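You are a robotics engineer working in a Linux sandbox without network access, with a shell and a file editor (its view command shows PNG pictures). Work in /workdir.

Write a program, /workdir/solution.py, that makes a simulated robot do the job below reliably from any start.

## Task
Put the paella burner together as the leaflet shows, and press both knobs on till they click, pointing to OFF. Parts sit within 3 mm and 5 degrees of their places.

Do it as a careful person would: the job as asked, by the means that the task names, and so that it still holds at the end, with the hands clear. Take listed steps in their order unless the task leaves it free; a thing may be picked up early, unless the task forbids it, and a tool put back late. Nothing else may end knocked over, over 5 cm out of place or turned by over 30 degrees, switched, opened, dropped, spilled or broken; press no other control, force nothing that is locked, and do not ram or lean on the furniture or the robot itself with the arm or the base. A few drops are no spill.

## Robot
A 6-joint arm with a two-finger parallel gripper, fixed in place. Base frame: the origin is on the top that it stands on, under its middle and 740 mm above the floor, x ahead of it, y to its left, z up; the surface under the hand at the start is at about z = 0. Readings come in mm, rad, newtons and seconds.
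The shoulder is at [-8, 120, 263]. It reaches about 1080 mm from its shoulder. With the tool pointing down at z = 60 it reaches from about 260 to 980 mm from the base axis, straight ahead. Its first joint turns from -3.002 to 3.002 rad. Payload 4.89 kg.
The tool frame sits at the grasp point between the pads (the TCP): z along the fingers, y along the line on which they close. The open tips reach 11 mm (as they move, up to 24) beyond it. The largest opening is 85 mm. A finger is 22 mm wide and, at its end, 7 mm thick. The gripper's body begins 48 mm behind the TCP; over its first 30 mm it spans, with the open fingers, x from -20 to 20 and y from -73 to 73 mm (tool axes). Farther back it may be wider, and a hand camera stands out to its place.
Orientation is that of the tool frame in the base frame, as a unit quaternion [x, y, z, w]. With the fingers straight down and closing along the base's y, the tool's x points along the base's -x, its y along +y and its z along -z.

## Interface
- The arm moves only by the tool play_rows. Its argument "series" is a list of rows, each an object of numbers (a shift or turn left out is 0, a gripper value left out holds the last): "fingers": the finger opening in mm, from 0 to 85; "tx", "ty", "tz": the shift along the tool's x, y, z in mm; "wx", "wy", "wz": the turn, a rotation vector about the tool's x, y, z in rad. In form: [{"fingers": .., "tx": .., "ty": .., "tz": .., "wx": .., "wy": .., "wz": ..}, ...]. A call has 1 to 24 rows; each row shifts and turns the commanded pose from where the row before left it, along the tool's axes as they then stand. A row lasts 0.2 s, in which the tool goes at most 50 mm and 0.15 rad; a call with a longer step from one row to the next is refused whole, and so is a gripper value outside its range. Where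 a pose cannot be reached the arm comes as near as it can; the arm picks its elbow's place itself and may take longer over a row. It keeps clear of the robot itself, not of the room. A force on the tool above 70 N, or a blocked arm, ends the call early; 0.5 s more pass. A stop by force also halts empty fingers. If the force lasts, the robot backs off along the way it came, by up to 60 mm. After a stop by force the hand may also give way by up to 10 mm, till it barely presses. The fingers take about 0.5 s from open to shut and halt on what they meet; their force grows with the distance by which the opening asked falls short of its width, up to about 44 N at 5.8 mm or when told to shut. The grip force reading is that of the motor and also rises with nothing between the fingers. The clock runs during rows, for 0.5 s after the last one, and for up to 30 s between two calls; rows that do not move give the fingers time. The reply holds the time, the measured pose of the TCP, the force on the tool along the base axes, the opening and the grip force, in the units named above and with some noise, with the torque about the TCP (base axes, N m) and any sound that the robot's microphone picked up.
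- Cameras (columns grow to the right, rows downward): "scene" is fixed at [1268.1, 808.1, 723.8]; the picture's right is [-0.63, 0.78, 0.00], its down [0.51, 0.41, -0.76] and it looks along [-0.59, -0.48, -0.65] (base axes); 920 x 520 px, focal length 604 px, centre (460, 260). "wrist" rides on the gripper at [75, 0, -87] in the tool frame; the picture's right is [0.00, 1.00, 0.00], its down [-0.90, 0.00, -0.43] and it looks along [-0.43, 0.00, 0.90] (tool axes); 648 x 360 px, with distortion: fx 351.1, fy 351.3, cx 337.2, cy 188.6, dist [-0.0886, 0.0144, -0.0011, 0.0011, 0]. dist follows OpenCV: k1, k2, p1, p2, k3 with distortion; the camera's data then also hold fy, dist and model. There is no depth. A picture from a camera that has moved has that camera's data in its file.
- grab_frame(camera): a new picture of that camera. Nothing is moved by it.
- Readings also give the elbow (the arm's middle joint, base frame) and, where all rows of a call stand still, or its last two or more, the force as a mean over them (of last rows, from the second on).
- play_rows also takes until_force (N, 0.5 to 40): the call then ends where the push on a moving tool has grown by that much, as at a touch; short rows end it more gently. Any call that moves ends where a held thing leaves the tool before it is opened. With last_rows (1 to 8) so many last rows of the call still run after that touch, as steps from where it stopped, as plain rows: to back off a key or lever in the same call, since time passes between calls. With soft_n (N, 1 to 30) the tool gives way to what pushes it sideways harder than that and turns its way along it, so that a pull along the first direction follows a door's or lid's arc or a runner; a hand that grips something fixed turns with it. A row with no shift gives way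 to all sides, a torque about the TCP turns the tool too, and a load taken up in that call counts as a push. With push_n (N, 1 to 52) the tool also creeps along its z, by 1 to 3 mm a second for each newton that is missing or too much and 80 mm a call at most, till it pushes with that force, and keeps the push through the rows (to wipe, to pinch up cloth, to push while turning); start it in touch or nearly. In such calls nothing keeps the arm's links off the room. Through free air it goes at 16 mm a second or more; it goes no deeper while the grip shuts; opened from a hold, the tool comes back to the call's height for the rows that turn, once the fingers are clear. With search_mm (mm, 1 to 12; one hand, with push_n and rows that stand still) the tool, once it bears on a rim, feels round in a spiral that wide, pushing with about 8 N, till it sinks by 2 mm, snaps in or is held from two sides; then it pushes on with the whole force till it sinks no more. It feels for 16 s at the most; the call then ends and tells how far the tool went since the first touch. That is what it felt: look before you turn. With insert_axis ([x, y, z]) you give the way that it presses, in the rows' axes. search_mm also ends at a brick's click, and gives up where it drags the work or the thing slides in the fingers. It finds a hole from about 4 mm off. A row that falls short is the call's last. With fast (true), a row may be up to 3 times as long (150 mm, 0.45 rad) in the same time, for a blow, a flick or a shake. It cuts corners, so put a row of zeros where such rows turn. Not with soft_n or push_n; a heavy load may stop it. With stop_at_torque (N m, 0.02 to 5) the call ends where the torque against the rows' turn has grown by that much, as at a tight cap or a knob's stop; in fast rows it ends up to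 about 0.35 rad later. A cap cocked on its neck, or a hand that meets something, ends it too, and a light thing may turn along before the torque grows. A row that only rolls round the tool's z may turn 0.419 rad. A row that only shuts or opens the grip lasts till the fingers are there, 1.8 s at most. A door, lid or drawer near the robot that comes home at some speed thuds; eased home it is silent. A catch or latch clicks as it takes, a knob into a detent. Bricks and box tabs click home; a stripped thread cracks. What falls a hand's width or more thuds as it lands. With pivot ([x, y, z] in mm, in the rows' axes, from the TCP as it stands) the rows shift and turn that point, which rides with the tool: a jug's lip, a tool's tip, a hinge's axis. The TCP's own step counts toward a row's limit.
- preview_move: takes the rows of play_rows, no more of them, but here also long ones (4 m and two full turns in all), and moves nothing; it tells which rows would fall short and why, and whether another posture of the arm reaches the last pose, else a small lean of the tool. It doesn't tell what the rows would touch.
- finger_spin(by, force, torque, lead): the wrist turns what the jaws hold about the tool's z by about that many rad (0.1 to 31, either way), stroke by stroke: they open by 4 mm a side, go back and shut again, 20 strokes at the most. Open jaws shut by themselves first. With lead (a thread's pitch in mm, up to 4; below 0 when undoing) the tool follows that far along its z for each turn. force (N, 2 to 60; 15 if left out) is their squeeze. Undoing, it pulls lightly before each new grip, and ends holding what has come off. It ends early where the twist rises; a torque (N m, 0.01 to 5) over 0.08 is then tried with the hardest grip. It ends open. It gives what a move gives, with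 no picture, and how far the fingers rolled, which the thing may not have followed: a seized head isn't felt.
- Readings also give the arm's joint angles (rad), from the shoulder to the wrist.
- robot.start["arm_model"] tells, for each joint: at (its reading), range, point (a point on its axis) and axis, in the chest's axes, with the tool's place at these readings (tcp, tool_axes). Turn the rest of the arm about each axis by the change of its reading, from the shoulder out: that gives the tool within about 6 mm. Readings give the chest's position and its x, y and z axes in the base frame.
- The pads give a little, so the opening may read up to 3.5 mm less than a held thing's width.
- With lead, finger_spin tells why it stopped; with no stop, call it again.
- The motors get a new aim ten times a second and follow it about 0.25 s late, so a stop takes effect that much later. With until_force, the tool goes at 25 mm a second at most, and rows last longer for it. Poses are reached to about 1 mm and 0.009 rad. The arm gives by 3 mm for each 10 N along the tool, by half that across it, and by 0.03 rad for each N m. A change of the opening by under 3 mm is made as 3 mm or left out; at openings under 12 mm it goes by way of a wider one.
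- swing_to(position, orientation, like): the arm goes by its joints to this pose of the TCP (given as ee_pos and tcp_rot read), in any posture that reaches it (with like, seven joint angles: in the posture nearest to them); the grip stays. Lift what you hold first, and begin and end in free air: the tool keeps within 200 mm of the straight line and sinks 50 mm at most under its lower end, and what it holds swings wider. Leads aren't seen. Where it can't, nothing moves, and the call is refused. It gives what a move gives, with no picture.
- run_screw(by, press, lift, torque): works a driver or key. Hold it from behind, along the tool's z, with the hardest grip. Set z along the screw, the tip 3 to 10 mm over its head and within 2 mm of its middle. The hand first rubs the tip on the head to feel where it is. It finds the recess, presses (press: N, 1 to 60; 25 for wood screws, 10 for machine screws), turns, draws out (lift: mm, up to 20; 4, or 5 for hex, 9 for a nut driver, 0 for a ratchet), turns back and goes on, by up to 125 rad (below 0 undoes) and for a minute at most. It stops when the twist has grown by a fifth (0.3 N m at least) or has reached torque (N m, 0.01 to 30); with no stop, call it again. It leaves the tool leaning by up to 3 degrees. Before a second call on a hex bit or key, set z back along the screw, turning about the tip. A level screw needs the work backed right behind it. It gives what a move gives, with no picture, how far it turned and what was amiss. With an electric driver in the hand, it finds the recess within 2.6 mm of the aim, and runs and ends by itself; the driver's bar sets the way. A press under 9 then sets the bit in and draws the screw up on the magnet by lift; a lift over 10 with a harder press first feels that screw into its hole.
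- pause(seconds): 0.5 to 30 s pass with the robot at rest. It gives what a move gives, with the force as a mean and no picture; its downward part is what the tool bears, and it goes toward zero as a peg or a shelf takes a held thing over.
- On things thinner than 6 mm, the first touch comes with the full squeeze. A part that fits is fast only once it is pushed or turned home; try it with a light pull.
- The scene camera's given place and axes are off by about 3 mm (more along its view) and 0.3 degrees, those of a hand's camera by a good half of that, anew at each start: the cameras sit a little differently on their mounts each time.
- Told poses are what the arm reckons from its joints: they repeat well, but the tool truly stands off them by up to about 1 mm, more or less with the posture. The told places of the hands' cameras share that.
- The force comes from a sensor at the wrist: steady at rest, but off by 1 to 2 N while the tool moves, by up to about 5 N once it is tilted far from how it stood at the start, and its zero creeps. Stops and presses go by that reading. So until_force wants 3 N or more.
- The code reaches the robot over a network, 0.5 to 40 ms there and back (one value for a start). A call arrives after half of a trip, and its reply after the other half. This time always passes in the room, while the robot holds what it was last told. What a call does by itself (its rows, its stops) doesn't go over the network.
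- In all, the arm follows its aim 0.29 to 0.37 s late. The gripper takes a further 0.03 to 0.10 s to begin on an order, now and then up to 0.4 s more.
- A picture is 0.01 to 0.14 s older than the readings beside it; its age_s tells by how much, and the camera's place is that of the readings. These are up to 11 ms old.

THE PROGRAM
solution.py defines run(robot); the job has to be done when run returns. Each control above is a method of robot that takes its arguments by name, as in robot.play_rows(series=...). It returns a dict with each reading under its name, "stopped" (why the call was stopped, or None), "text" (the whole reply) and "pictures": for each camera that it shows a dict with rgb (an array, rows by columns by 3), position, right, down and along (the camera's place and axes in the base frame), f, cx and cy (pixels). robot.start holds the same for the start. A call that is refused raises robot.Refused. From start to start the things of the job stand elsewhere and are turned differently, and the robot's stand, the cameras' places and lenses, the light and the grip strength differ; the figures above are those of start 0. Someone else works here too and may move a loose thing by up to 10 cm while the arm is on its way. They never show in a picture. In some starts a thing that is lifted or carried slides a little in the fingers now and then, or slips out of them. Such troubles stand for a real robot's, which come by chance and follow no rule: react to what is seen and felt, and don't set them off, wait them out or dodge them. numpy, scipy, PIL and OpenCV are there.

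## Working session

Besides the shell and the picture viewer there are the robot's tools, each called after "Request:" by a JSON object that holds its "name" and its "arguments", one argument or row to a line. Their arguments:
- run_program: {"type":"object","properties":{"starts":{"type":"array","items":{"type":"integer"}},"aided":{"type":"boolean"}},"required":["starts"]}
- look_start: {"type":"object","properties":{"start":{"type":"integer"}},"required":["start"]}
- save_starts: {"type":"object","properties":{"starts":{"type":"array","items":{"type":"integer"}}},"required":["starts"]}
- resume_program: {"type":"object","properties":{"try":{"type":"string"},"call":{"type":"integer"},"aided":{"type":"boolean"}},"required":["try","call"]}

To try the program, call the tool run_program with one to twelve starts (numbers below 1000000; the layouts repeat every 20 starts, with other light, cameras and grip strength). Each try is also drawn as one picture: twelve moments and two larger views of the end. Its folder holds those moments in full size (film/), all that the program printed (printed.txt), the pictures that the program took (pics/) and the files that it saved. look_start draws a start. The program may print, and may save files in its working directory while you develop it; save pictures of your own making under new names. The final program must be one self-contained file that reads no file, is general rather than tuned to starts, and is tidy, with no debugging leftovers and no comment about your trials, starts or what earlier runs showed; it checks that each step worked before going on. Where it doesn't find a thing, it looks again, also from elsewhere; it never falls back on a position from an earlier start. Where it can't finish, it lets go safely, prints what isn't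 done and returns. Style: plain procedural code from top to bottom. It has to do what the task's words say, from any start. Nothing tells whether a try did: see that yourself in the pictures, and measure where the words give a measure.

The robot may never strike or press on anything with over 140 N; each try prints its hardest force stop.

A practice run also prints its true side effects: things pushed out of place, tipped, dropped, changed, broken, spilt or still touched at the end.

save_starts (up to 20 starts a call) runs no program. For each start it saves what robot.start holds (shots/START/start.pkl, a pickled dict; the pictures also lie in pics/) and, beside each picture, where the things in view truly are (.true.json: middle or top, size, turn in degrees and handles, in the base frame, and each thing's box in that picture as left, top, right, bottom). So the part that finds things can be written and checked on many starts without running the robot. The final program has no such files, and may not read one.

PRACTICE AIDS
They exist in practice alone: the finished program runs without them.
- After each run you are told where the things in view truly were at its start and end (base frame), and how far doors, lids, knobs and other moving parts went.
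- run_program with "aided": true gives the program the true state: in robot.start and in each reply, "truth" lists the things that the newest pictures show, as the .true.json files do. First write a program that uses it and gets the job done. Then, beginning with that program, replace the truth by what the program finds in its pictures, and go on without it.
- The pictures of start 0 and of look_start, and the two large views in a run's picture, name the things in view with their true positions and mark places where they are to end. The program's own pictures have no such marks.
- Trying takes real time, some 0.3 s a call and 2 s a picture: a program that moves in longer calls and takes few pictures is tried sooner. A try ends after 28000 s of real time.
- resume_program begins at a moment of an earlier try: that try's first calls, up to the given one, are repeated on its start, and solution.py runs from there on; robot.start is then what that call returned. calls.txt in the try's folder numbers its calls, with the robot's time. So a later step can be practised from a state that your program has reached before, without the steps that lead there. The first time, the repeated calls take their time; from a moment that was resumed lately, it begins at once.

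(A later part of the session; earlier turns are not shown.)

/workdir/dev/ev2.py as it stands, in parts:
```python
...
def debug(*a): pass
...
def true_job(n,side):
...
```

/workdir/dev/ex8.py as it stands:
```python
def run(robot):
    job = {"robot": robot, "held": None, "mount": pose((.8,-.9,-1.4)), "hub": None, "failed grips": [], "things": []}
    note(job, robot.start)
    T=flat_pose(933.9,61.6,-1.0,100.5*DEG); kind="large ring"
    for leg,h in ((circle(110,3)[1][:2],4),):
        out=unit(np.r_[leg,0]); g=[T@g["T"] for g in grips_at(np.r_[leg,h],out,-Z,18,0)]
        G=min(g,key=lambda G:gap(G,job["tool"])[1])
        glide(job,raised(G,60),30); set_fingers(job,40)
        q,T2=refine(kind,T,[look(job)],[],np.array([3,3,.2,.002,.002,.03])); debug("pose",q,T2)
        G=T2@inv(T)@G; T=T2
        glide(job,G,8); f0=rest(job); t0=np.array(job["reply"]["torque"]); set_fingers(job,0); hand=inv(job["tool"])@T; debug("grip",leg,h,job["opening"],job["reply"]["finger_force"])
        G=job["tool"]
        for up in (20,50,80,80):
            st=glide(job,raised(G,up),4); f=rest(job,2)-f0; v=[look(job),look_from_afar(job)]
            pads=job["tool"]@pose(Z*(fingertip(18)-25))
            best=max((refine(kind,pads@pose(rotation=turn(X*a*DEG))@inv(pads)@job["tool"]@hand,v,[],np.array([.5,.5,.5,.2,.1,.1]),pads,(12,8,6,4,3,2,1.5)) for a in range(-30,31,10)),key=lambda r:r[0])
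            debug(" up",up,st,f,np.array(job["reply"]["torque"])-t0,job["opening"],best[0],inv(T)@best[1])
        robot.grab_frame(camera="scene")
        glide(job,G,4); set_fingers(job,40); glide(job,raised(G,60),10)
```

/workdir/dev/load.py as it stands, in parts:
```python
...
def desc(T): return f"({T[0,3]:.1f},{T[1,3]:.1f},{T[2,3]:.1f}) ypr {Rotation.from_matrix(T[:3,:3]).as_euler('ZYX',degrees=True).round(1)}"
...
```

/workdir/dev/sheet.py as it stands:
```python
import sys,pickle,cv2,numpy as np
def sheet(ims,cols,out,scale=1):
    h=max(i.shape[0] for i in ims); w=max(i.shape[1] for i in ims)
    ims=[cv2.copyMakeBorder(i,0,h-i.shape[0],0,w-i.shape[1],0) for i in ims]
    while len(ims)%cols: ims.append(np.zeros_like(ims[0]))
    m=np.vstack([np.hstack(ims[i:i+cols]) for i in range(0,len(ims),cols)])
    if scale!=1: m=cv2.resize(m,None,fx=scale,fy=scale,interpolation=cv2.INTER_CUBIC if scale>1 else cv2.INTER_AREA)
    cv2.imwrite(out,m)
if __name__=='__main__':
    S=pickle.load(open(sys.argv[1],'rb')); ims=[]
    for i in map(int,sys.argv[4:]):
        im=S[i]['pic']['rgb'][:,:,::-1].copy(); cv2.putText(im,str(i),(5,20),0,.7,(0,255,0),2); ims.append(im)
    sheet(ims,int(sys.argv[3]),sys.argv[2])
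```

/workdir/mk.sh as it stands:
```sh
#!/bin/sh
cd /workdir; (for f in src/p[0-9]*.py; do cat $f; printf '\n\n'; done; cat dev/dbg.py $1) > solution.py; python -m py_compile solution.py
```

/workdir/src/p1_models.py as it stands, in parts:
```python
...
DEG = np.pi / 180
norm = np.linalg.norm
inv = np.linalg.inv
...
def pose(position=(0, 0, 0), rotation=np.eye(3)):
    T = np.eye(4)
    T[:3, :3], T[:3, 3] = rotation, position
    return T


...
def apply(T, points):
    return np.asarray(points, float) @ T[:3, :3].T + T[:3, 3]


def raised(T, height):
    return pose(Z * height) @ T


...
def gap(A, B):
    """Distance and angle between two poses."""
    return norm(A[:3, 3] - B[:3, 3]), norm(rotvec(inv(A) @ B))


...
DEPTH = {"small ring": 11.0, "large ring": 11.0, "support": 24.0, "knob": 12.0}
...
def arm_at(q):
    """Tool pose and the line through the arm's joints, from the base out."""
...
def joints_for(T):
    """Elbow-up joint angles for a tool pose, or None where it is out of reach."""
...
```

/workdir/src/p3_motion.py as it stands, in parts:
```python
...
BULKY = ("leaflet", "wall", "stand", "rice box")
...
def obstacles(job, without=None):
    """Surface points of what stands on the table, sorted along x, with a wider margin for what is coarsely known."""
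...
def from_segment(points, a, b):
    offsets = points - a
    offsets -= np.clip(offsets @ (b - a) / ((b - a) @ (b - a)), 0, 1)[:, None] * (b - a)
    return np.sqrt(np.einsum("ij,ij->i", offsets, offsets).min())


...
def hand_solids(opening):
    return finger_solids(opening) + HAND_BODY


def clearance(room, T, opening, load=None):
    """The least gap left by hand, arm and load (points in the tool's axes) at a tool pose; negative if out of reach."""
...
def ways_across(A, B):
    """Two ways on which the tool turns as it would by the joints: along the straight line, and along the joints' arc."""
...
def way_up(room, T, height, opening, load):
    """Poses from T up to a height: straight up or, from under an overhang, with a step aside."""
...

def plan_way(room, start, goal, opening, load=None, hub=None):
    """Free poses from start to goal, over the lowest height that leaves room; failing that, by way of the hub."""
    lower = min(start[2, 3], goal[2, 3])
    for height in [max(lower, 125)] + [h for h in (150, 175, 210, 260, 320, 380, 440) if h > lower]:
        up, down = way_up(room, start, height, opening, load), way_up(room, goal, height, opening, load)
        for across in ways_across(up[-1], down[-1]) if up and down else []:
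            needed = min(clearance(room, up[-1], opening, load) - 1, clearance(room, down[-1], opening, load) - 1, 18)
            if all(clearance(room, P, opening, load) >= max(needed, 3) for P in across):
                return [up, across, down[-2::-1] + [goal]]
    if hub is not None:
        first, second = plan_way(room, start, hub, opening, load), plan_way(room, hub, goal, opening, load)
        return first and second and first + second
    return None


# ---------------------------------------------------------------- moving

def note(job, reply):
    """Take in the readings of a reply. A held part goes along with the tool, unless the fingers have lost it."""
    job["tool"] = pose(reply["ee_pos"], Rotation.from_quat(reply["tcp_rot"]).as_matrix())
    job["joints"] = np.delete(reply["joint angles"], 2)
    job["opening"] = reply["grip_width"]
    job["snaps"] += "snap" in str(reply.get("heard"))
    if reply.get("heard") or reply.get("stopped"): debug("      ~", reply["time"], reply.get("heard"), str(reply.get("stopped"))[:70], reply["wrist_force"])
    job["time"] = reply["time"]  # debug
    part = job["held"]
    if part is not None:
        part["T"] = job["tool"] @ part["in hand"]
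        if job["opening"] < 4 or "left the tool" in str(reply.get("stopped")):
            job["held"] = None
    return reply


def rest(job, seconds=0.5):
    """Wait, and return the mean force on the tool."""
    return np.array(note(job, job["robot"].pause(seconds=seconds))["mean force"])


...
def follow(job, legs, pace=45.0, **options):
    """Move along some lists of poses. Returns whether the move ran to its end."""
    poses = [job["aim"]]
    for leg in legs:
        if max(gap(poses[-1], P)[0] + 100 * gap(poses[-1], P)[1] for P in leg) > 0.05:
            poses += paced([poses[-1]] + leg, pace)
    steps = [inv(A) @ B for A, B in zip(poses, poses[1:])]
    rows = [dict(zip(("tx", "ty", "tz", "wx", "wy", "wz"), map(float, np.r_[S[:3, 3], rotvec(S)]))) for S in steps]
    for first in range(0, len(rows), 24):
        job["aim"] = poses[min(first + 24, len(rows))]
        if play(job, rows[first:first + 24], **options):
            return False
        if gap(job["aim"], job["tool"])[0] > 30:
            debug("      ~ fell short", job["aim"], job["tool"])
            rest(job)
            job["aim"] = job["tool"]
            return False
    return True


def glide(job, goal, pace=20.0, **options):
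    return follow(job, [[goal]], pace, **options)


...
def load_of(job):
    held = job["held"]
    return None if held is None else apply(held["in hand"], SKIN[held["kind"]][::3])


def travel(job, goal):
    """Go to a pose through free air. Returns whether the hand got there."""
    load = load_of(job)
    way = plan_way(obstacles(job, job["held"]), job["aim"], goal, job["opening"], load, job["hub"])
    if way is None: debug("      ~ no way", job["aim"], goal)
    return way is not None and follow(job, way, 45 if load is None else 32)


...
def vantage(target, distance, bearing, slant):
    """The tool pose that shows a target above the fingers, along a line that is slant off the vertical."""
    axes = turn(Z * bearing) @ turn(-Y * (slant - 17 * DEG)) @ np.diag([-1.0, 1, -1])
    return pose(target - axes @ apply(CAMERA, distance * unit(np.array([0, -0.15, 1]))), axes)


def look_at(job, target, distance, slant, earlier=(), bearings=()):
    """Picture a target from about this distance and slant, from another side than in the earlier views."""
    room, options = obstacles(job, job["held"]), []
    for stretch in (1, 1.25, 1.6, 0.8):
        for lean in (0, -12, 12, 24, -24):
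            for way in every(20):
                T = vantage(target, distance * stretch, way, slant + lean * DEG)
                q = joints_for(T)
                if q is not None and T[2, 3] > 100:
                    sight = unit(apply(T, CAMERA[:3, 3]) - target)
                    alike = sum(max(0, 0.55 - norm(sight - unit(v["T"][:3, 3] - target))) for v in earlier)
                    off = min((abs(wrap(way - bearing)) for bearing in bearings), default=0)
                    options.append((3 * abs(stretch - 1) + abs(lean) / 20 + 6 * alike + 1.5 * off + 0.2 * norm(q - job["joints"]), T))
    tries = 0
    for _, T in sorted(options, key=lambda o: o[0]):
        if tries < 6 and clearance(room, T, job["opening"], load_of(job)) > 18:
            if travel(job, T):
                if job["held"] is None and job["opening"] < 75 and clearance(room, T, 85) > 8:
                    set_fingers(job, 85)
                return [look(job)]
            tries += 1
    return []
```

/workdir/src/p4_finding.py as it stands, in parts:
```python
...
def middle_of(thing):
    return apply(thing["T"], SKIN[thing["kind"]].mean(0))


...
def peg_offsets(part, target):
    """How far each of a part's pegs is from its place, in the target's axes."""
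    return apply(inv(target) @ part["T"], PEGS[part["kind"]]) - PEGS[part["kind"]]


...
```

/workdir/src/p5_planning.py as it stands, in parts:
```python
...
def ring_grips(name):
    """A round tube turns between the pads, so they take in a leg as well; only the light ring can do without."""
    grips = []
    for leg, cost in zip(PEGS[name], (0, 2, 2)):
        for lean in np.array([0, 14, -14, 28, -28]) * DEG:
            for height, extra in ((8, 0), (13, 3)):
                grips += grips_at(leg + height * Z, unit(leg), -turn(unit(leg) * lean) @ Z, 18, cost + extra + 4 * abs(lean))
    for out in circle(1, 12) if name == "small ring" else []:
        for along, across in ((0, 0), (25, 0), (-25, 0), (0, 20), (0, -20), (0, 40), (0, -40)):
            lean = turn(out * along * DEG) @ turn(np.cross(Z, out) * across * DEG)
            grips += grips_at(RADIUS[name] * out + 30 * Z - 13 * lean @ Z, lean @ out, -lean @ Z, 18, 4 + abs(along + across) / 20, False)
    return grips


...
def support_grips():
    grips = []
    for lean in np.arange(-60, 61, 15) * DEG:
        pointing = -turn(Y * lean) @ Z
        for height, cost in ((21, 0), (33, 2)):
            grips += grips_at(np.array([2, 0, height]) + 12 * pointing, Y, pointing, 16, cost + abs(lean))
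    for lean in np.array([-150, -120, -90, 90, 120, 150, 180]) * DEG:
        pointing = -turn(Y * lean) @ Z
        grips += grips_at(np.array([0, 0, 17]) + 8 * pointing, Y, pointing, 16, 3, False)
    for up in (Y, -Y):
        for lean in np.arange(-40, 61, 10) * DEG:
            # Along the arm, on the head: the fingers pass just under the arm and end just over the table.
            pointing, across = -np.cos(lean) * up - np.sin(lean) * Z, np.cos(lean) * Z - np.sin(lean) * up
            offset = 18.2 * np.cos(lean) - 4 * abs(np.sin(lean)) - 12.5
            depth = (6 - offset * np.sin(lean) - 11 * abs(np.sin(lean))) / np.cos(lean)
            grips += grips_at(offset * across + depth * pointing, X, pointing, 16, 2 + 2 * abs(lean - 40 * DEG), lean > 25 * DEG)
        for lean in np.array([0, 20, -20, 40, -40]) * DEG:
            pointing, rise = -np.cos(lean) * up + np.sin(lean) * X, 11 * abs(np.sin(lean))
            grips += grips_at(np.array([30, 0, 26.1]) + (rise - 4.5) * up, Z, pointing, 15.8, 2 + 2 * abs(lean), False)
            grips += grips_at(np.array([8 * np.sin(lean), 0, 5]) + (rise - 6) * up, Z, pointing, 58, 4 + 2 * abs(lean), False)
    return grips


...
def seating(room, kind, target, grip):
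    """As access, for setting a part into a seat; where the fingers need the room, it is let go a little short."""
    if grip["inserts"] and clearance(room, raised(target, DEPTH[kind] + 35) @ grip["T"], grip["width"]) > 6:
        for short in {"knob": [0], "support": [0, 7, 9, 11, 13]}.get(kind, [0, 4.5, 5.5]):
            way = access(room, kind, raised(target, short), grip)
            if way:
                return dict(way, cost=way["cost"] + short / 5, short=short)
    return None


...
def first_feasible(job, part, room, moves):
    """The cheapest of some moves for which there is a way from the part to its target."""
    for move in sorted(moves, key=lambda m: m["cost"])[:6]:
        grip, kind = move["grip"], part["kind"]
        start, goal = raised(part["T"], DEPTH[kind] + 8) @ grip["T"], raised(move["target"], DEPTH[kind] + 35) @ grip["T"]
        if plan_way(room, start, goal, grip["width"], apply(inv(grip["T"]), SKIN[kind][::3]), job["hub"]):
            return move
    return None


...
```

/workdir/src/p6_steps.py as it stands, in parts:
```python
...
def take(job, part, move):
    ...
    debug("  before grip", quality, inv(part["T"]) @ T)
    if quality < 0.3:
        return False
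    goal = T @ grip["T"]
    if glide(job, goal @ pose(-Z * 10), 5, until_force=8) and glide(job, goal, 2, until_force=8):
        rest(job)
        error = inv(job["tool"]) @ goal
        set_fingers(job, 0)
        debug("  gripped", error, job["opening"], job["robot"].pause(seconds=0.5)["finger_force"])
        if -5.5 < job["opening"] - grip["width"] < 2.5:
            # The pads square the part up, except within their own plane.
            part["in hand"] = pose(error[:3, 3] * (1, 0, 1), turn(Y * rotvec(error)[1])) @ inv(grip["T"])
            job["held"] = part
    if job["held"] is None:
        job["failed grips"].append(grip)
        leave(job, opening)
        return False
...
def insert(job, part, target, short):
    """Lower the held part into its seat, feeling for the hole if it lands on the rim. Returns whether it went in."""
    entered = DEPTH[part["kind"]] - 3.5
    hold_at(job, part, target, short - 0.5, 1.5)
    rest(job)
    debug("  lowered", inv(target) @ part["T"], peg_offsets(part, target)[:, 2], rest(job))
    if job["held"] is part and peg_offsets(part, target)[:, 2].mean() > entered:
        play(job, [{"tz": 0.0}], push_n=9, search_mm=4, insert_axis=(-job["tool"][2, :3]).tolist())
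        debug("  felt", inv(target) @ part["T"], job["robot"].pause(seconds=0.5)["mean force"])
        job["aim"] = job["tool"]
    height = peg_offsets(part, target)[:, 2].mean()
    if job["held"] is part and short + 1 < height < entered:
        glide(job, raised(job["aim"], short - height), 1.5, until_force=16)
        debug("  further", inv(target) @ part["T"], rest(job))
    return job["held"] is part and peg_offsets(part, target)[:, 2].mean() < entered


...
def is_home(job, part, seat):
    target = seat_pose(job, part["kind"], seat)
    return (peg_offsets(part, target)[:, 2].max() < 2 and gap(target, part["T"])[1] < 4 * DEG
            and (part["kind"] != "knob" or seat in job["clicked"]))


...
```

```bash
cd /workdir && cat dev/dbg.py dev/ev2.py dev/load.py dev/pp.py dev/lg.sh; ls; ls runs 2>/dev/null | tail
```

```text
def debug(*a):
    def show(x):
        if getattr(x, "shape", 0) == (4, 4):
            return "(%.1f %.1f %.1f|%.1f %.1f %.1f)" % (*x[:3, 3], *Rotation.from_matrix(x[:3, :3]).as_euler("ZYX", degrees=True)[::-1])
        if isinstance(x, (float, np.floating)):
            return "%.3g" % x if abs(x) < 100 else "%.0f" % x
            return "[" + " ".join(map(show, x)) + "]"
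        return str(x)
    line = " ".join(map(show, a))
    with open("log.txt", "a") as f:
        f.write(line + "\n")


import pickle, time
_shots = [0]
_make_view = make_view


def make_view(picture, hidden_by=()):
    view = _make_view(picture, hidden_by)
    view["shot"] = _shots[0]
    _shots[0] += 1
    return view


def _strip(x):
    if isinstance(x, dict):
        return {k: _strip(v) for k, v in x.items() if k not in ("rgb", "maps", "robot", "pictures")}
    if isinstance(x, (list, tuple)):
        return [_strip(v) for v in x]
    return x


def dump(name, job, **things):
    keep = {k: v for k, v in job.items() if k not in ("robot", "reply")}
    with open("dump.pkl", "ab") as f:
        pickle.dump((name, keep, things if "part" not in things else dict(_strip(things), part=things["part"])) if "part" in things else (name, keep, _strip(things)), f)
"""planner on truth layouts"""
exec(open('/workdir/dev/load.py').read())
import sys
def debug(*a): pass
class Fake:
    def __init__(s,st): s.st=st
    def grab_frame(s,camera): return s.st
def true_job(n,side):
    st=pickle.load(open(f'/workdir/shots/{n}/start.pkl','rb'))
    job={"robot":Fake(st),"held":None,"mount":np.eye(4),"scene mount":np.eye(4),"failed grips":[],"snaps":0}
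    note(job,st); job['aim']=job['hub']=job['tool']; find_furniture(job)
    for t in truth(n):
        c=np.array(t['centre']); yaw=t['yaw']*DEG; nm=t['name']
        if 'frame' in nm: job['frame']['T']=flat_pose(c[0],c[1],0,yaw)@pose((-80,0,0))
        if 'ring' in nm: job['things'].append({'kind':nm.split()[0]+' ring','T':flat_pose(c[0],c[1],0,yaw)})
        if 'knob' in nm: job['things'].append({'kind':'knob','T':flat_pose(c[0],c[1],0,yaw)})
        if 'holder' in nm: job['things'].append({'kind':'holder','T':flat_pose(c[0],c[1],0,yaw)})
        if nm=='pan support':
            tl=t['tilt']; R=turn(Z*(yaw+np.pi))@(turn(X*side*tl*DEG) if tl>55 else turn(Y*tl*DEG))
            if tl>80: R=turn(Z*(yaw+np.pi))@RESTS['support'][side<0][:3,:3]
            T=pose(c-R@(38.5,0,5),R)
            if tl>80: T[2,3]=8
            job['things'].append({'kind':'support','T':T,'tilt':tl})
    return job
if __name__=='__main__':
  for n in map(int,sys.argv[1:]):
    job=true_job(n,1); out=[]; t0=time.time()
    for kind in SEATS:
        for part in sorted(things_of(job,kind),key=lambda p:p['T'][2,2]):
            s=kind[0]+str(part.get('tilt',''))+':'
            for k in range(3):
                m=plan_move(job,part)
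                if not m: s+='FAIL'; break
                part['T']=m['target']; s+='%.0f'%m['cost']+('>' if m['seat'] is None else '')
                if m['seat'] is not None: part['seat']=m['seat']; break
            out.append(s)
    print(n,' '.join(out),'rice' if things_of(job,'rice box') else 'NORICE','%.0fs'%(time.time()-t0),flush=True)
import glob, pickle, json, time
def debug(*a): print(*[desc(x) if getattr(x,"shape",0)==(4,4) else (round(float(x),3) if isinstance(x,float) else x) for x in a])
for f in sorted(glob.glob('/workdir/src/p[0-9]*.py')): exec(compile(open(f).read(),f,'exec'))
from sheet import sheet
np.set_printoptions(precision=2,suppress=True,linewidth=170)
def truth(i): return json.load(open(f'/workdir/shots/{i%20}/pics/000_scene.true.json'))['things']
def desc(T): return f"({T[0,3]:.1f},{T[1,3]:.1f},{T[2,3]:.1f}) ypr {Rotation.from_matrix(T[:3,:3]).as_euler('ZYX',degrees=True).round(1)}"
def overlay(view,things,k=1,gam=.8):
    im=cv2.resize((255*(view['rgb'][:,:,::-1]/255.)**gam).astype(np.uint8),None,fx=k,fy=k,interpolation=cv2.INTER_CUBIC)
    for kind,T in things:
        for s in placed(SOLIDS[kind],T):
            if apply(inv(view['T']),s['corners'])[:,2].min()<20 or (s['paint']=='red' and False): continue
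            px=(project(view,s['corners'])+.5)*k-.5
            if s['paint']=='red':
                for u in px[[0,8]]: cv2.circle(im,tuple(u.round().astype(int)),1,(0,255,0),-1)
            else: cv2.polylines(im,[cv2.convexHull((px*8).round().astype(np.int32))],True,(0,255,0),1,cv2.LINE_AA,3)
    return im

def undump(run):
    run=glob.glob(f'/workdir/runs/{run}')[0]
    pics=sorted(glob.glob(run+'/pics/*.png'),key=lambda f:int(f.split('/')[-1].split('_')[0])); pics=[p for p in pics if not p.split('/')[-1].startswith('000_')]
    def fill(x):
        if isinstance(x,dict):
            if 'shot' in x and 'rgb' not in x: x['rgb']=cv2.imread(pics[x['shot']])[:,:,::-1].copy(); x['maps']={}
            elif 'kind' not in x: [fill(v) for v in x.values()]
        elif isinstance(x,list): [fill(v) for v in x]
    out=[]
    with open(run+'/dump.pkl','rb') as f:
        while True:
            try: out.append(pickle.load(f))
            except EOFError: break
    for o in out: fill(o[2])
    return out
import sys,glob,cv2
sys.path.insert(0,'/workdir/dev')
from sheet import sheet
run=glob.glob(f'/workdir/runs/{sys.argv[1]}*')[0]
ims=[]
for n in sys.argv[4:]:
    f=glob.glob(f'{run}/pics/{int(n):03d}_*.png')[0]; im=cv2.imread(f); im=(255*(im/255.)**.8).astype('uint8'); cv2.putText(im,n,(5,20),0,.7,(0,255,0),2); ims.append(im)
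sheet(ims,int(sys.argv[2]),'/tmp/a.png',float(sys.argv[3]))
#!/bin/sh
# brief log
grep -v "locate\|  found\|scene\|  frame 0.[6-9]\|in hand 0.[5-9]\|before grip 0.[5-9]\|state None\|press [0-9]\|ring turn\|rice\|holder\|gripped\|^check.* 0\.[6-9][0-9]* (" /workdir/runs/$1/log.txt | cut -c1-${2:-150}
__pycache__
dev
mk.sh
pics
runs
shots
solution.py
src
start0
012_start7
013_start0
013_start3
014_start5
015_start5
016_start5
017_start5
018_start0
018_start3
018_start5
```

```bash
cd /workdir && head -c 3500 runs/018_start0/log.txt
```

```text
  rice 0.903 (1074.0 -90.0 0.0|0.0 0.0 -160.0)
  find frame 0.896 (622.2 375.0 -0.5|-0.0 0.0 -92.0)
calibrate 6 0.923 (622.9 373.9 -0.9|0.1 -0.1 -92.2) (-1.2 0.5 -1.3|-0.1 -0.0 0.2)
    scene 0.95 (-1.9 1.2 -4.2|0.0 -0.2 0.5)
  rice 0.884 (1074.0 -108.0 0.0|0.0 0.0 -170.0)
  found large ring 0.84 (947.8 211.9 -0.0|0.0 0.0 -1.1)
  found large ring 0.000209 (620.4 372.0 49.1|-2.3 0.9 -92.2)
  found small ring 0.878 (215.4 117.4 -1.2|-0.9 -0.0 7.4)
  found small ring 0.000242 (625.9 387.7 47.0|2.5 12.0 -91.9)
  found knob 0.869 (346.7 394.3 -1.1|-0.0 -0.5 -119.0)
  found knob 0.859 (315.4 237.5 -1.1|-0.8 0.3 10.4)
  found knob 0.0286 (645.2 162.3 68.4|2.0 -0.9 -93.6)
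  found support 0.916 (417.6 232.9 7.1|-89.3 3.3 89.1)
  found support 0.862 (73.2 351.2 17.7|-0.1 32.5 167.1)
  found support 0.645 (187.3 320.5 27.4|0.6 -0.4 -0.1)
  found support 0.139 (627.2 223.6 86.7|-9.8 -6.4 90.3)
  holder 0.332 (218.0 365.0 0.0|0.0 0.0 0.0)
== small ring 60 (215.4 117.4 -1.2|-0.9 -0.0 7.4)
      ~ no way (856.8 221.1 406.2|180.0 2.9 -100.0) (235.0 103.4 197.2|180.0 7.0 -40.0)
      ~ no way (856.8 221.1 406.2|180.0 2.9 -100.0) (239.3 110.8 197.2|180.0 7.0 -20.0)
      ~ no way (856.8 221.1 406.2|180.0 2.9 -100.0) (214.6 116.8 264.7|-180.0 -5.0 -120.0)
      ~ no way (856.8 221.1 406.2|180.0 2.9 -100.0) (213.9 117.4 264.7|-180.0 -5.0 -140.0)
      ~ no way (856.8 221.1 406.2|180.0 2.9 -100.0) (213.4 118.3 264.7|-180.0 -5.0 -160.0)
      ~ no way (856.8 221.1 406.2|180.0 2.9 -100.0) (213.2 119.3 264.7|180.0 -5.0 180.0)
      ~ no way (856.8 221.1 406.2|180.0 2.9 -100.0) (199.8 91.2 404.1|-180.0 -5.0 -120.0)
      ~ no way (856.8 221.1 406.2|180.0 2.9 -100.0) (210.4 87.3 404.1|180.0 -5.0 -100.0)
      ~ no way (856.8 221.1 406.2|180.0 2.9 -100.0) (191.2 98.4 404.1|-180.0 -5.0 -140.0)
      ~ no way (856.8 221.1 406.2|180.0 2.9 -100.0) (221.7 87.3 404.1|-180.0 -5.0 -80.0)
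      ~ no way (856.8 221.1 406.2|180.0 2.9 -100.0) (185.6 108.2 404.1|-180.0 -5.0 -160.0)
      ~ no way (856.8 221.1 406.2|180.0 2.9 -100.0) (232.3 91.2 404.1|180.0 -5.0 -60.0)
      ~ no way (856.8 221.1 406.2|180.0 2.9 -100.0) (235.0 103.4 197.2|180.0 7.0 -40.0)
      ~ no way (856.8 221.1 406.2|180.0 2.9 -100.0) (239.3 110.8 197.2|180.0 7.0 -20.0)
      ~ no way (856.8 221.1 406.2|180.0 2.9 -100.0) (214.6 116.8 264.7|-180.0 -5.0 -120.0)
      ~ no way (856.8 221.1 406.2|180.0 2.9 -100.0) (213.9 117.4 264.7|-180.0 -5.0 -140.0)
      ~ no way (856.8 221.1 406.2|180.0 2.9 -100.0) (213.4 118.3 264.7|-180.0 -5.0 -160.0)
      ~ no way (856.8 221.1 406.2|180.0 2.9 -100.0) (213.2 119.3 264.7|180.0 -5.0 180.0)
      ~ no way (856.8 221.1 406.2|180.0 2.9 -100.0) (199.8 91.2 404.1|-180.0 -5.0 -120.0)
      ~ no way (856.8 221.1 406.2|180.0 2.9 -100.0) (210.4 87.3 404.1|180.0 -5.0 -100.0)
      ~ no way (856.8 221.1 406.2|180.0 2.9 -100.0) (191.2 98.4 404.1|-180.0 -5.0 -140.0)
      ~ no way (856.8 221.1 406.2|180.0 2.9 -100.0) (221.7 87.3 404.1|-180.0 -5.0 -80.0)
      ~ no way (856.8 221.1 406.2|180.0 2.9 -100.0) (185.6 108.2 404.1|-180.0 -5.0 -160.0)
      ~ no way (856.8 221.1 406.2|180.0 2.9 -100.0) (232.3 91.2 404.1|180.0 -5.0 -60.0)
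  find frame 0.938 (623.6 373.7 -1.0|0.0 0.0 -92.2)
    frame 0.912 (-0.4 -0.5 0.0|0.0 -0.0 -0.0)
    scene 0.947 (-0.7 0.5 0.1|0.0 0.0 -0.0)
  rice 0.898 (1068.0 -108.0 0.0|0.0 0.0 -160.0)
  found large ring 0.773 (947.6 212.1 -0.2|0.1 0.1 -1.1)
  found large ring 0.00027 (618.9 373.6 60.8|-1.4 0.4 -92.2)
  found small ring 0.814 (215.0 118.8 -0.2|-0.3 -0.2
```

```bash
cd /workdir && cat > /tmp/nw.py <<'EOF'
import sys; sys.path.insert(0,'/workdir/dev')
exec(open('/workdir/dev/ev2.py').read().split("if __name__")[0])
job=true_job(0,1); room=obstacles(job)
def P(x,y,z,r,p,yw): return pose((x,y,z),Rotation.from_euler('ZYX',[yw,p,r],degrees=True).as_matrix())
def detail(T,opening=85):
    q=joints_for(T)
    if q is None: return None
    hand,line=hand_solids(round(opening)),arm_at(q)[1]
    corners=apply(T,np.vstack([s['corners'] for s in hand]))
    return q, np.array([from_segment(corners, line[k], line[k + 1]) - radius for k, radius in ((0, 85), (1, 75), (2, 70), (4, 58))]), np.array([from_segment(room["for arm"], line[k], line[k + 1]) - radius for k, radius in ((2, 66), (3, 82), (4, 62), (5, 68), (6, 64))]), clearance(room,T,opening)
A=P(856.8,221.1,406.2,180,2.9,-100)
for G in (P(235,103.4,197.2,180,7,-40),P(214.6,116.8,264.7,-180,-5,-120),P(199.8,91.2,404.1,-180,-5,-120)):
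    print('goal',detail(G))
    for h in (440,):
        up,down=way_up(room,job['hub'],h,85,None),way_up(room,G,h,85,None)
        print(h,bool(up),bool(down))
    for h in (260,320,380,440):
        down=way_up(room,G,h,85,None); up=way_up(room,A,h,85,None)
        print(h, bool(up), bool(down))
        if not down: 
            for z in range(200,441,40): print('   z',z,detail(raised(G,z-G[2,3])))
            break
        for w in ways_across(up[-1],down[-1]):
            c=[clearance(room,p,85) for p in w]; k=np.argmin(c); print('  ',len(w),k,desc(w[k]),detail(w[k]))
EOF
python /tmp/nw.py
```

```text
goal (array([-0.27, -0.81,  2.66,  1.73,  1.52, -2.72]), array([45.04, 24.14, 29.14, 77.16]), array([ 96.33,  94.41, 107.57, 121.64, 222.13]), np.float64(24.13539948436835))
440 True True
260 True True
   22 17 (348.1,124.8,286.6) ypr [-51.    5.8 179. ] (array([-0.08, -0.43,  2.3 ,  1.78,  1.51, -2.34]), array([164.2 , 149.2 , 156.09,  76.12]), array([ 96.89, -21.02,  -1.02, 123.67, 251.8 ]), np.float64(-21.019654770312563))
   22 16 (367.3,90.6,403.5) ypr [-53.7   5.4 178.9] (array([-0.19, -0.45,  2.01,  1.47,  1.52, -2.39]), array([213.87, 201.15, 206.61,  76.28]), array([ 96.39,  -7.23,  12.77, 101.54, 218.99]), np.float64(-7.231323582203416))
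320 True True
   22 17 (348.1,124.8,335.7) ypr [-51.    5.8 179. ] (array([-0.08, -0.47,  2.19,  1.64,  1.51, -2.34]), array([179.15, 165.43, 171.36,  76.12]), array([ 96.89, -22.13,  -2.13, 122.66, 252.38]), np.float64(-22.13186179536971))
   22 16 (363.9,91.2,449.7) ypr [-53.7   5.4 178.9] (array([-0.19, -0.45,  1.89,  1.35,  1.52, -2.39]), array([235.26, 223.22, 223.75,  76.28]), array([ 96.39,  -7.24,  12.76, 103.06, 218.97]), np.float64(-7.237291350235623))
380 True True
   22 17 (348.1,124.8,384.8) ypr [-51.    5.8 179. ] (array([-0.08, -0.48,  2.07,  1.51,  1.51, -2.34]), array([199.15, 183.58, 189.02,  76.12]), array([ 96.89, -21.72,  -1.72, 124.04, 251.97]), np.float64(-21.715362352855756))
   22 16 (364.3,91.2,492.9) ypr [-53.7   5.4 178.9] (array([-0.19, -0.43,  1.76,  1.25,  1.52, -2.39]), array([261.89, 251.25, 241.05,  76.28]), array([ 96.39,  -6.85,  13.15, 101.8 , 219.93]), np.float64(-6.849618576148629))
440 False TrueTraceback (most recent call last):
  File "/tmp/nw.py", line 23, in <module>
    for w in ways_across(up[-1],down[-1]):
                         ~~^^^^
TypeError: 'NoneType' object is not subscriptable
```

```bash
cd /workdir && cp -r src src_018 && python - <<'EOF'
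import re
p='/workdir/src/p3_motion.py'; s=open(p).read()
a=s.index('def plan_way('); b=s.index('# ---------------------------------------------------------------- moving')
s=s[:a]+'''def free_way(room, A, B, opening, load):
    needed = np.clip(min(clearance(room, P, opening, load) for P in (A, B)) - 1, 3, 18)
    return next((way for way in ways_across(A, B) if all(clearance(room, P, opening, load) >= needed for P in way)), None)


def plan_way(room, start, goal, opening, load=None):
    """Free legs from start to goal, over the lowest height that leaves room; failing that, with a detour."""
    lower, ends = min(start[2, 3], goal[2, 3]), []
    for height in [max(lower, 125)] + [h for h in (150, 175, 210, 260, 320, 380, 440) if h > lower]:
        up, down = way_up(room, start, height, opening, load), way_up(room, goal, height, opening, load)
        if up and down:
            ends.append((up, down[-1], down[-2::-1] + [goal]))
            across = free_way(room, up[-1], down[-1], opening, load)
            if across:
                return [up, across, ends[-1][2]]
    chance = np.random.default_rng(0)
    for k in range(200 if ends else 0):
        up, above, down = ends[k % len(ends)]
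        arc = ways_across(up[-1], above)[-1]
        via = pose(chance.normal(0, 60 + k, 3)) @ arc[chance.integers(len(arc))]
        first = clearance(room, via, opening, load) > 18 and free_way(room, up[-1], via, opening, load)
        second = first and free_way(room, via, above, opening, load)
        if second:
            return [up, first, second, down]
    return None


'''+s[b:]
s=s.replace('goal, job["opening"], load, job["hub"])','goal, job["opening"], load)')
open(p,'w').write(s)
p='/workdir/src/p5_planning.py'; s=open(p).read()
s=s.replace('SKIN[kind][::3]), job["hub"]):','SKIN[kind][::3])):')
open(p,'w').write(s)
EOF
cat > /tmp/nw.py <<'EOF'
import sys; sys.path.insert(0,'/workdir/dev')
exec(open('/workdir/dev/ev2.py').read().split("if __name__")[0])
rng=np.random.default_rng(1)
for n in map(int,sys.argv[1:]):
    job=true_job(n,1); room=obstacles(job)
    parts=[t for t in job['things'] if t['kind'] not in BULKY]
    Ps=[]
    while len(Ps)<40:
        T=vantage(middle_of(parts[rng.integers(len(parts))]),rng.choice([200,240,330,480]),rng.uniform(0,6.28),rng.choice([12,38])*DEG)
        if T[2,3]>100 and clearance(room,T,85)>18: Ps.append(T)
    res=[];t0=time.time();mx=0
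    for A,B in zip(Ps,Ps[1:]):
        t1=time.time(); w=plan_way(room,A,B,85); mx=max(mx,time.time()-t1); res.append(0 if w is None else len(w))
        if w is None: print('   ',desc(A),joints_for(A),desc(B),joints_for(B))
    print(n,np.bincount(res,minlength=5)[[0,3,4]],'%.1f max %.1f'%(time.time()-t0,mx),flush=True)
EOF
(python /tmp/nw.py 0 1 2 3 4 5 6 7 8 9 > /tmp/o1 2>&1 &  python /tmp/nw.py 10 11 12 13 14 15 16 17 18 19 > /tmp/o2 2>&1; wait); cat /tmp/o1 /tmp/o2
```

```text
0 [ 0 35  4] 2.0 max 0.5
1 [ 0 39  0] 1.1 max 0.1
2 [ 0 33  6] 4.1 max 0.8
    (605.6,-335.2,386.1) ypr [144.5  -5.  180. ] [-0.76  0.38  1.25  1.54  1.58 -0.14] (955.0,-177.2,110.9) ypr [ 78.9  21.  180. ] [-0.25  1.35  0.27  1.64  1.94  1.51]
    (955.0,-177.2,110.9) ypr [ 78.9  21.  180. ] [-0.25  1.35  0.27  1.64  1.94  1.51] (719.7,-344.7,239.4) ypr [103.7  -5.  180. ] [-0.68  0.68  1.16  1.77  1.52  0.65]
    (763.7,-211.1,333.8) ypr [ 47.3  21.  180. ] [-0.36  0.7   0.91  1.47  1.91  1.98] (280.5,1.9,353.4) ypr [ 83.4  21.  180. ] [-0.21 -0.73  2.31  1.61  1.94  1.47]
    (280.5,1.9,353.4) ypr [ 83.4  21.  180. ] [-0.21 -0.73  2.31  1.61  1.94  1.47] (635.0,-375.9,113.1) ypr [-82.2  21.  180. ] [-0.85  0.78  1.31  1.78  1.37 -2.59]
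3 [ 4 35  0] 7.4 max 4.0
4 [ 0 38  1] 1.2 max 0.3
5 [ 0 36  3] 2.0 max 0.5
6 [ 0 37  2] 2.4 max 0.8
    (373.1,-118.0,187.3) ypr [103.8  -5.  180. ] [-0.81 -0.21  2.45  2.16  1.53  0.52] (204.1,-146.3,258.6) ypr [-104.7   -5.  -180. ] [-1.46 -0.97  2.57  1.69  1.6  -2.77]
    (204.1,-146.3,258.6) ypr [-104.7   -5.  -180. ] [-1.46 -0.97  2.57  1.69  1.6  -2.77] (544.4,-187.8,112.2) ypr [139.1  -5.  180. ] [-0.63  0.39  2.02  2.33  1.56  0.08]
    (544.4,-187.8,112.2) ypr [139.1  -5.  180. ] [-0.63  0.39  2.02  2.33  1.56  0.08] (203.6,-146.0,258.6) ypr [-125.6   -5.  -180. ] [-1.41 -0.93  2.56  1.7   1.63 -2.37]
    (479.4,-203.5,112.2) ypr [-142.9   -5.  -180. ] [-0.7   0.29  2.21  2.48  1.66 -1.34] (332.9,-141.5,333.8) ypr [171.3  21.  180. ] [-1.23 -0.81  2.42  1.79  1.25 -1.05]
    (332.9,-141.5,333.8) ypr [171.3  21.  180. ] [-1.23 -0.81  2.42  1.79  1.25 -1.05] (258.2,-789.6,171.0) ypr [-115.5   -5.  -180. ] [-1.48  0.85  1.08  2.01  1.62 -2.6 ]
    (332.4,-475.7,189.0) ypr [ 90.4  -5.  180. ] [-1.31  0.32  1.88  2.11  1.55  0.25] (183.4,-169.7,405.3) ypr [-130.3   -5.   180. ] [-1.55 -0.86  2.17  1.38  1.63 -2.42]
    (422.3,-80.7,149.0) ypr [ 67.9  21.  180. ] [-0.35  0.07  2.41  2.47  1.94  1.61] (236.8,-147.1,405.3) ypr [ -3.8  -5.  180. ] [-1.43 -0.83  2.16  1.34  1.49  1.78]
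    (236.8,-147.1,405.3) ypr [ -3.8  -5.  180. ] [-1.43 -0.83  2.16  1.34  1.49  1.78] (307.0,-340.2,333.8) ypr [-141.4   21.  -180. ] [-1.46 -0.15  1.99  1.64  1.26 -2.16]
7 [ 8 29  2] 27.0 max 3.8
8 [ 0 37  2] 2.9 max 1.1
9 [ 0 34  5] 3.0 max 0.5
10 [ 0 38  1] 1.2 max 0.2
11 [ 0 39  0] 1.0 max 0.0
12 [ 0 37  2] 2.0 max 0.8
13 [ 0 33  6] 4.0 max 0.9
14 [ 0 37  2] 1.4 max 0.3
15 [ 0 39  0] 1.1 max 0.1
16 [ 0 37  2] 2.8 max 1.0
17 [ 0 32  7] 3.0 max 0.8
18 [ 0 36  3] 2.2 max 0.8
19 [ 0 35  4] 2.8 max 0.8
```

```bash
cd /workdir && python - <<'EOF'
def sub(p,*pairs):
    p='/workdir/src/'+p; s=open(p).read()
    for a,b in zip(pairs[::2],pairs[1::2]):
        assert s.count(a)==1,(a,s.count(a))
        s=s.replace(a,b)
    open(p,'w').write(s)
sub('p3_motion.py',
'''    job["time"] = reply["time"]  # debug
''','''    job["time"], job["reply"] = reply["time"], reply  # debug
''',
'''0.2 * norm(q - job["joints"]), T))
    tries = 0
    for _, T in sorted(options, key=lambda o: o[0]):
        if tries < 6 and clearance(room, T, job["opening"], load_of(job)) > 18:
''','''0.2 * norm(q - job["joints"]), T, q))
    barred = []
    for _, T, q in sorted(options, key=lambda o: o[0]):
        if len(barred) < 6 and all(norm(q[:3] - b[:3]) > 0.2 for b in barred) and clearance(room, T, job["opening"], load_of(job)) > 18:
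''',
'''            tries += 1
''','''            barred.append(q)
''')
sub('p5_planning.py','((8, 0), (13, 3))','((10, 0), (14, 3))',
'{"knob": [0], "support": [0, 7, 9, 11, 13]}.get(kind, [0, 4.5, 5.5])','{"knob": [0], "support": [0, 7, 9, 11, 13]}.get(kind, [0, 3, 4.5, 5.5])',
'Z, pointing, 15.8, 2 + 2 * abs(lean), False)','Z, pointing, 15.8, 2 + 4 * abs(lean), False)')
sub('p6_steps.py',
'job["robot"].pause(seconds=0.5)["finger_force"])','job["reply"]["finger_force"])',
'entered = DEPTH[part["kind"]] - 3.5','entered = DEPTH[part["kind"]] - 3',
'peg_offsets(part, target)[:, 2], rest(job))','peg_offsets(part, target)[:, 2], job["reply"]["mean force"])',
'''        debug("  felt", inv(target) @ part["T"], job["robot"].pause(seconds=0.5)["mean force"])
        job["aim"] = job["tool"]
    height = peg_offsets(part, target)[:, 2].mean()
    if job["held"] is part and short + 1 < height < entered:
        glide(job, raised(job["aim"], short - height), 1.5, until_force=16)
        debug("  further", inv(target) @ part["T"], rest(job))
''','''        rest(job)
        debug("  felt", inv(target) @ part["T"], job["reply"]["mean force"])
        job["aim"] = job["tool"]
''',
'gap(target, part["T"])[1] < 4 * DEG','gap(target, part["T"])[1] < 4.5 * DEG')
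EOF
cat > dev/sub.py <<'EOF'
def sub(p,*pairs):
    import glob
    p=glob.glob('/workdir/src/'+p+'*')[0]; s=open(p).read()
    for a,b in zip(pairs[::2],pairs[1::2]):
        assert s.count(a)==1,(a,s.count(a))
        s=s.replace(a,b)
    open(p,'w').write(s)
EOF
./mk.sh && (python dev/ev2.py 0 1 2 3 4 5 6 7 8 9 > /tmp/o1 2>&1 &  python dev/ev2.py 10 11 12 13 14 15 16 17 18 19 > /tmp/o2 2>&1; wait); cat /tmp/o1 /tmp/o2
```

```text
0 s:11>2 l:2 s90:8 s32:1 s0:2 k:1 k:1 rice 7s
1 s:5 l:2 s90:8 s32:1 s0:2 k:2 k:1 rice 5s
2 s:5 l:2 s90:15>8 s32:4 s0:2 k:1 k:1 NORICE 9s
3 s:2 l:2 s90:22>9 s90:16>8 s0:3 k:1 k:1 NORICE 13s
4 s:4 l:2 s90:17>8 s90:14>1 s0:1 k:1 k:1 rice 13s
5 s:5 l:3 s90:8 s0:2 s0:2 k:1 k:1 rice 4s
6 s:12>2 l:2 s90:18>8 s90:16>8 s90:13>1 k:2 k:1 rice 20s
7 s:5 l:5 s32:2 s0:2 s0:2 k:1 k:1 rice 4s
8 s:4 l:2 s32:1 s7:1 s0:1 k:1 k:1 rice 5s
9 s:4 l:5 s90:16>8 s90:8 s0:2 k:1 k:1 rice 10s
10 s:13>4 l:2 s90:18>8 s90:8 s0:2 k:1 k:1 rice 12s
11 s:4 l:2 s90:20>8 s90:8 s0:2 k:5 k:2 rice 8s
12 s:5 l:2 s90:8 s90:14>1 s0:1 k:1 k:1 rice 10s
13 s:5 l:2 s90:16>8 s32:1 s0:1 k:1 k:1 NORICE 8s
14 s:5 l:2 s90:8 s90:16>8 s10:1 k:4 k:1 rice 9s
15 s:11>2 l:2 s90:8 s90:8 s90:13>1 k:1 k:1 rice 12s
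16 s:12>2 l:4 s90:8 s32:2 s0:1 k:1 k:1 rice 5s
17 s:13>4 l:5 s90:8 s90:14>1 s0:2 k:1 k:1 NORICE 10s
18 s:12>2 l:2 s90:8 s0:1 s0:1 k:1 k:1 rice 7s
19 s:11>2 l:4 s90:8 s90:18>9 s0:2 k:1 k:1 rice 10s
```

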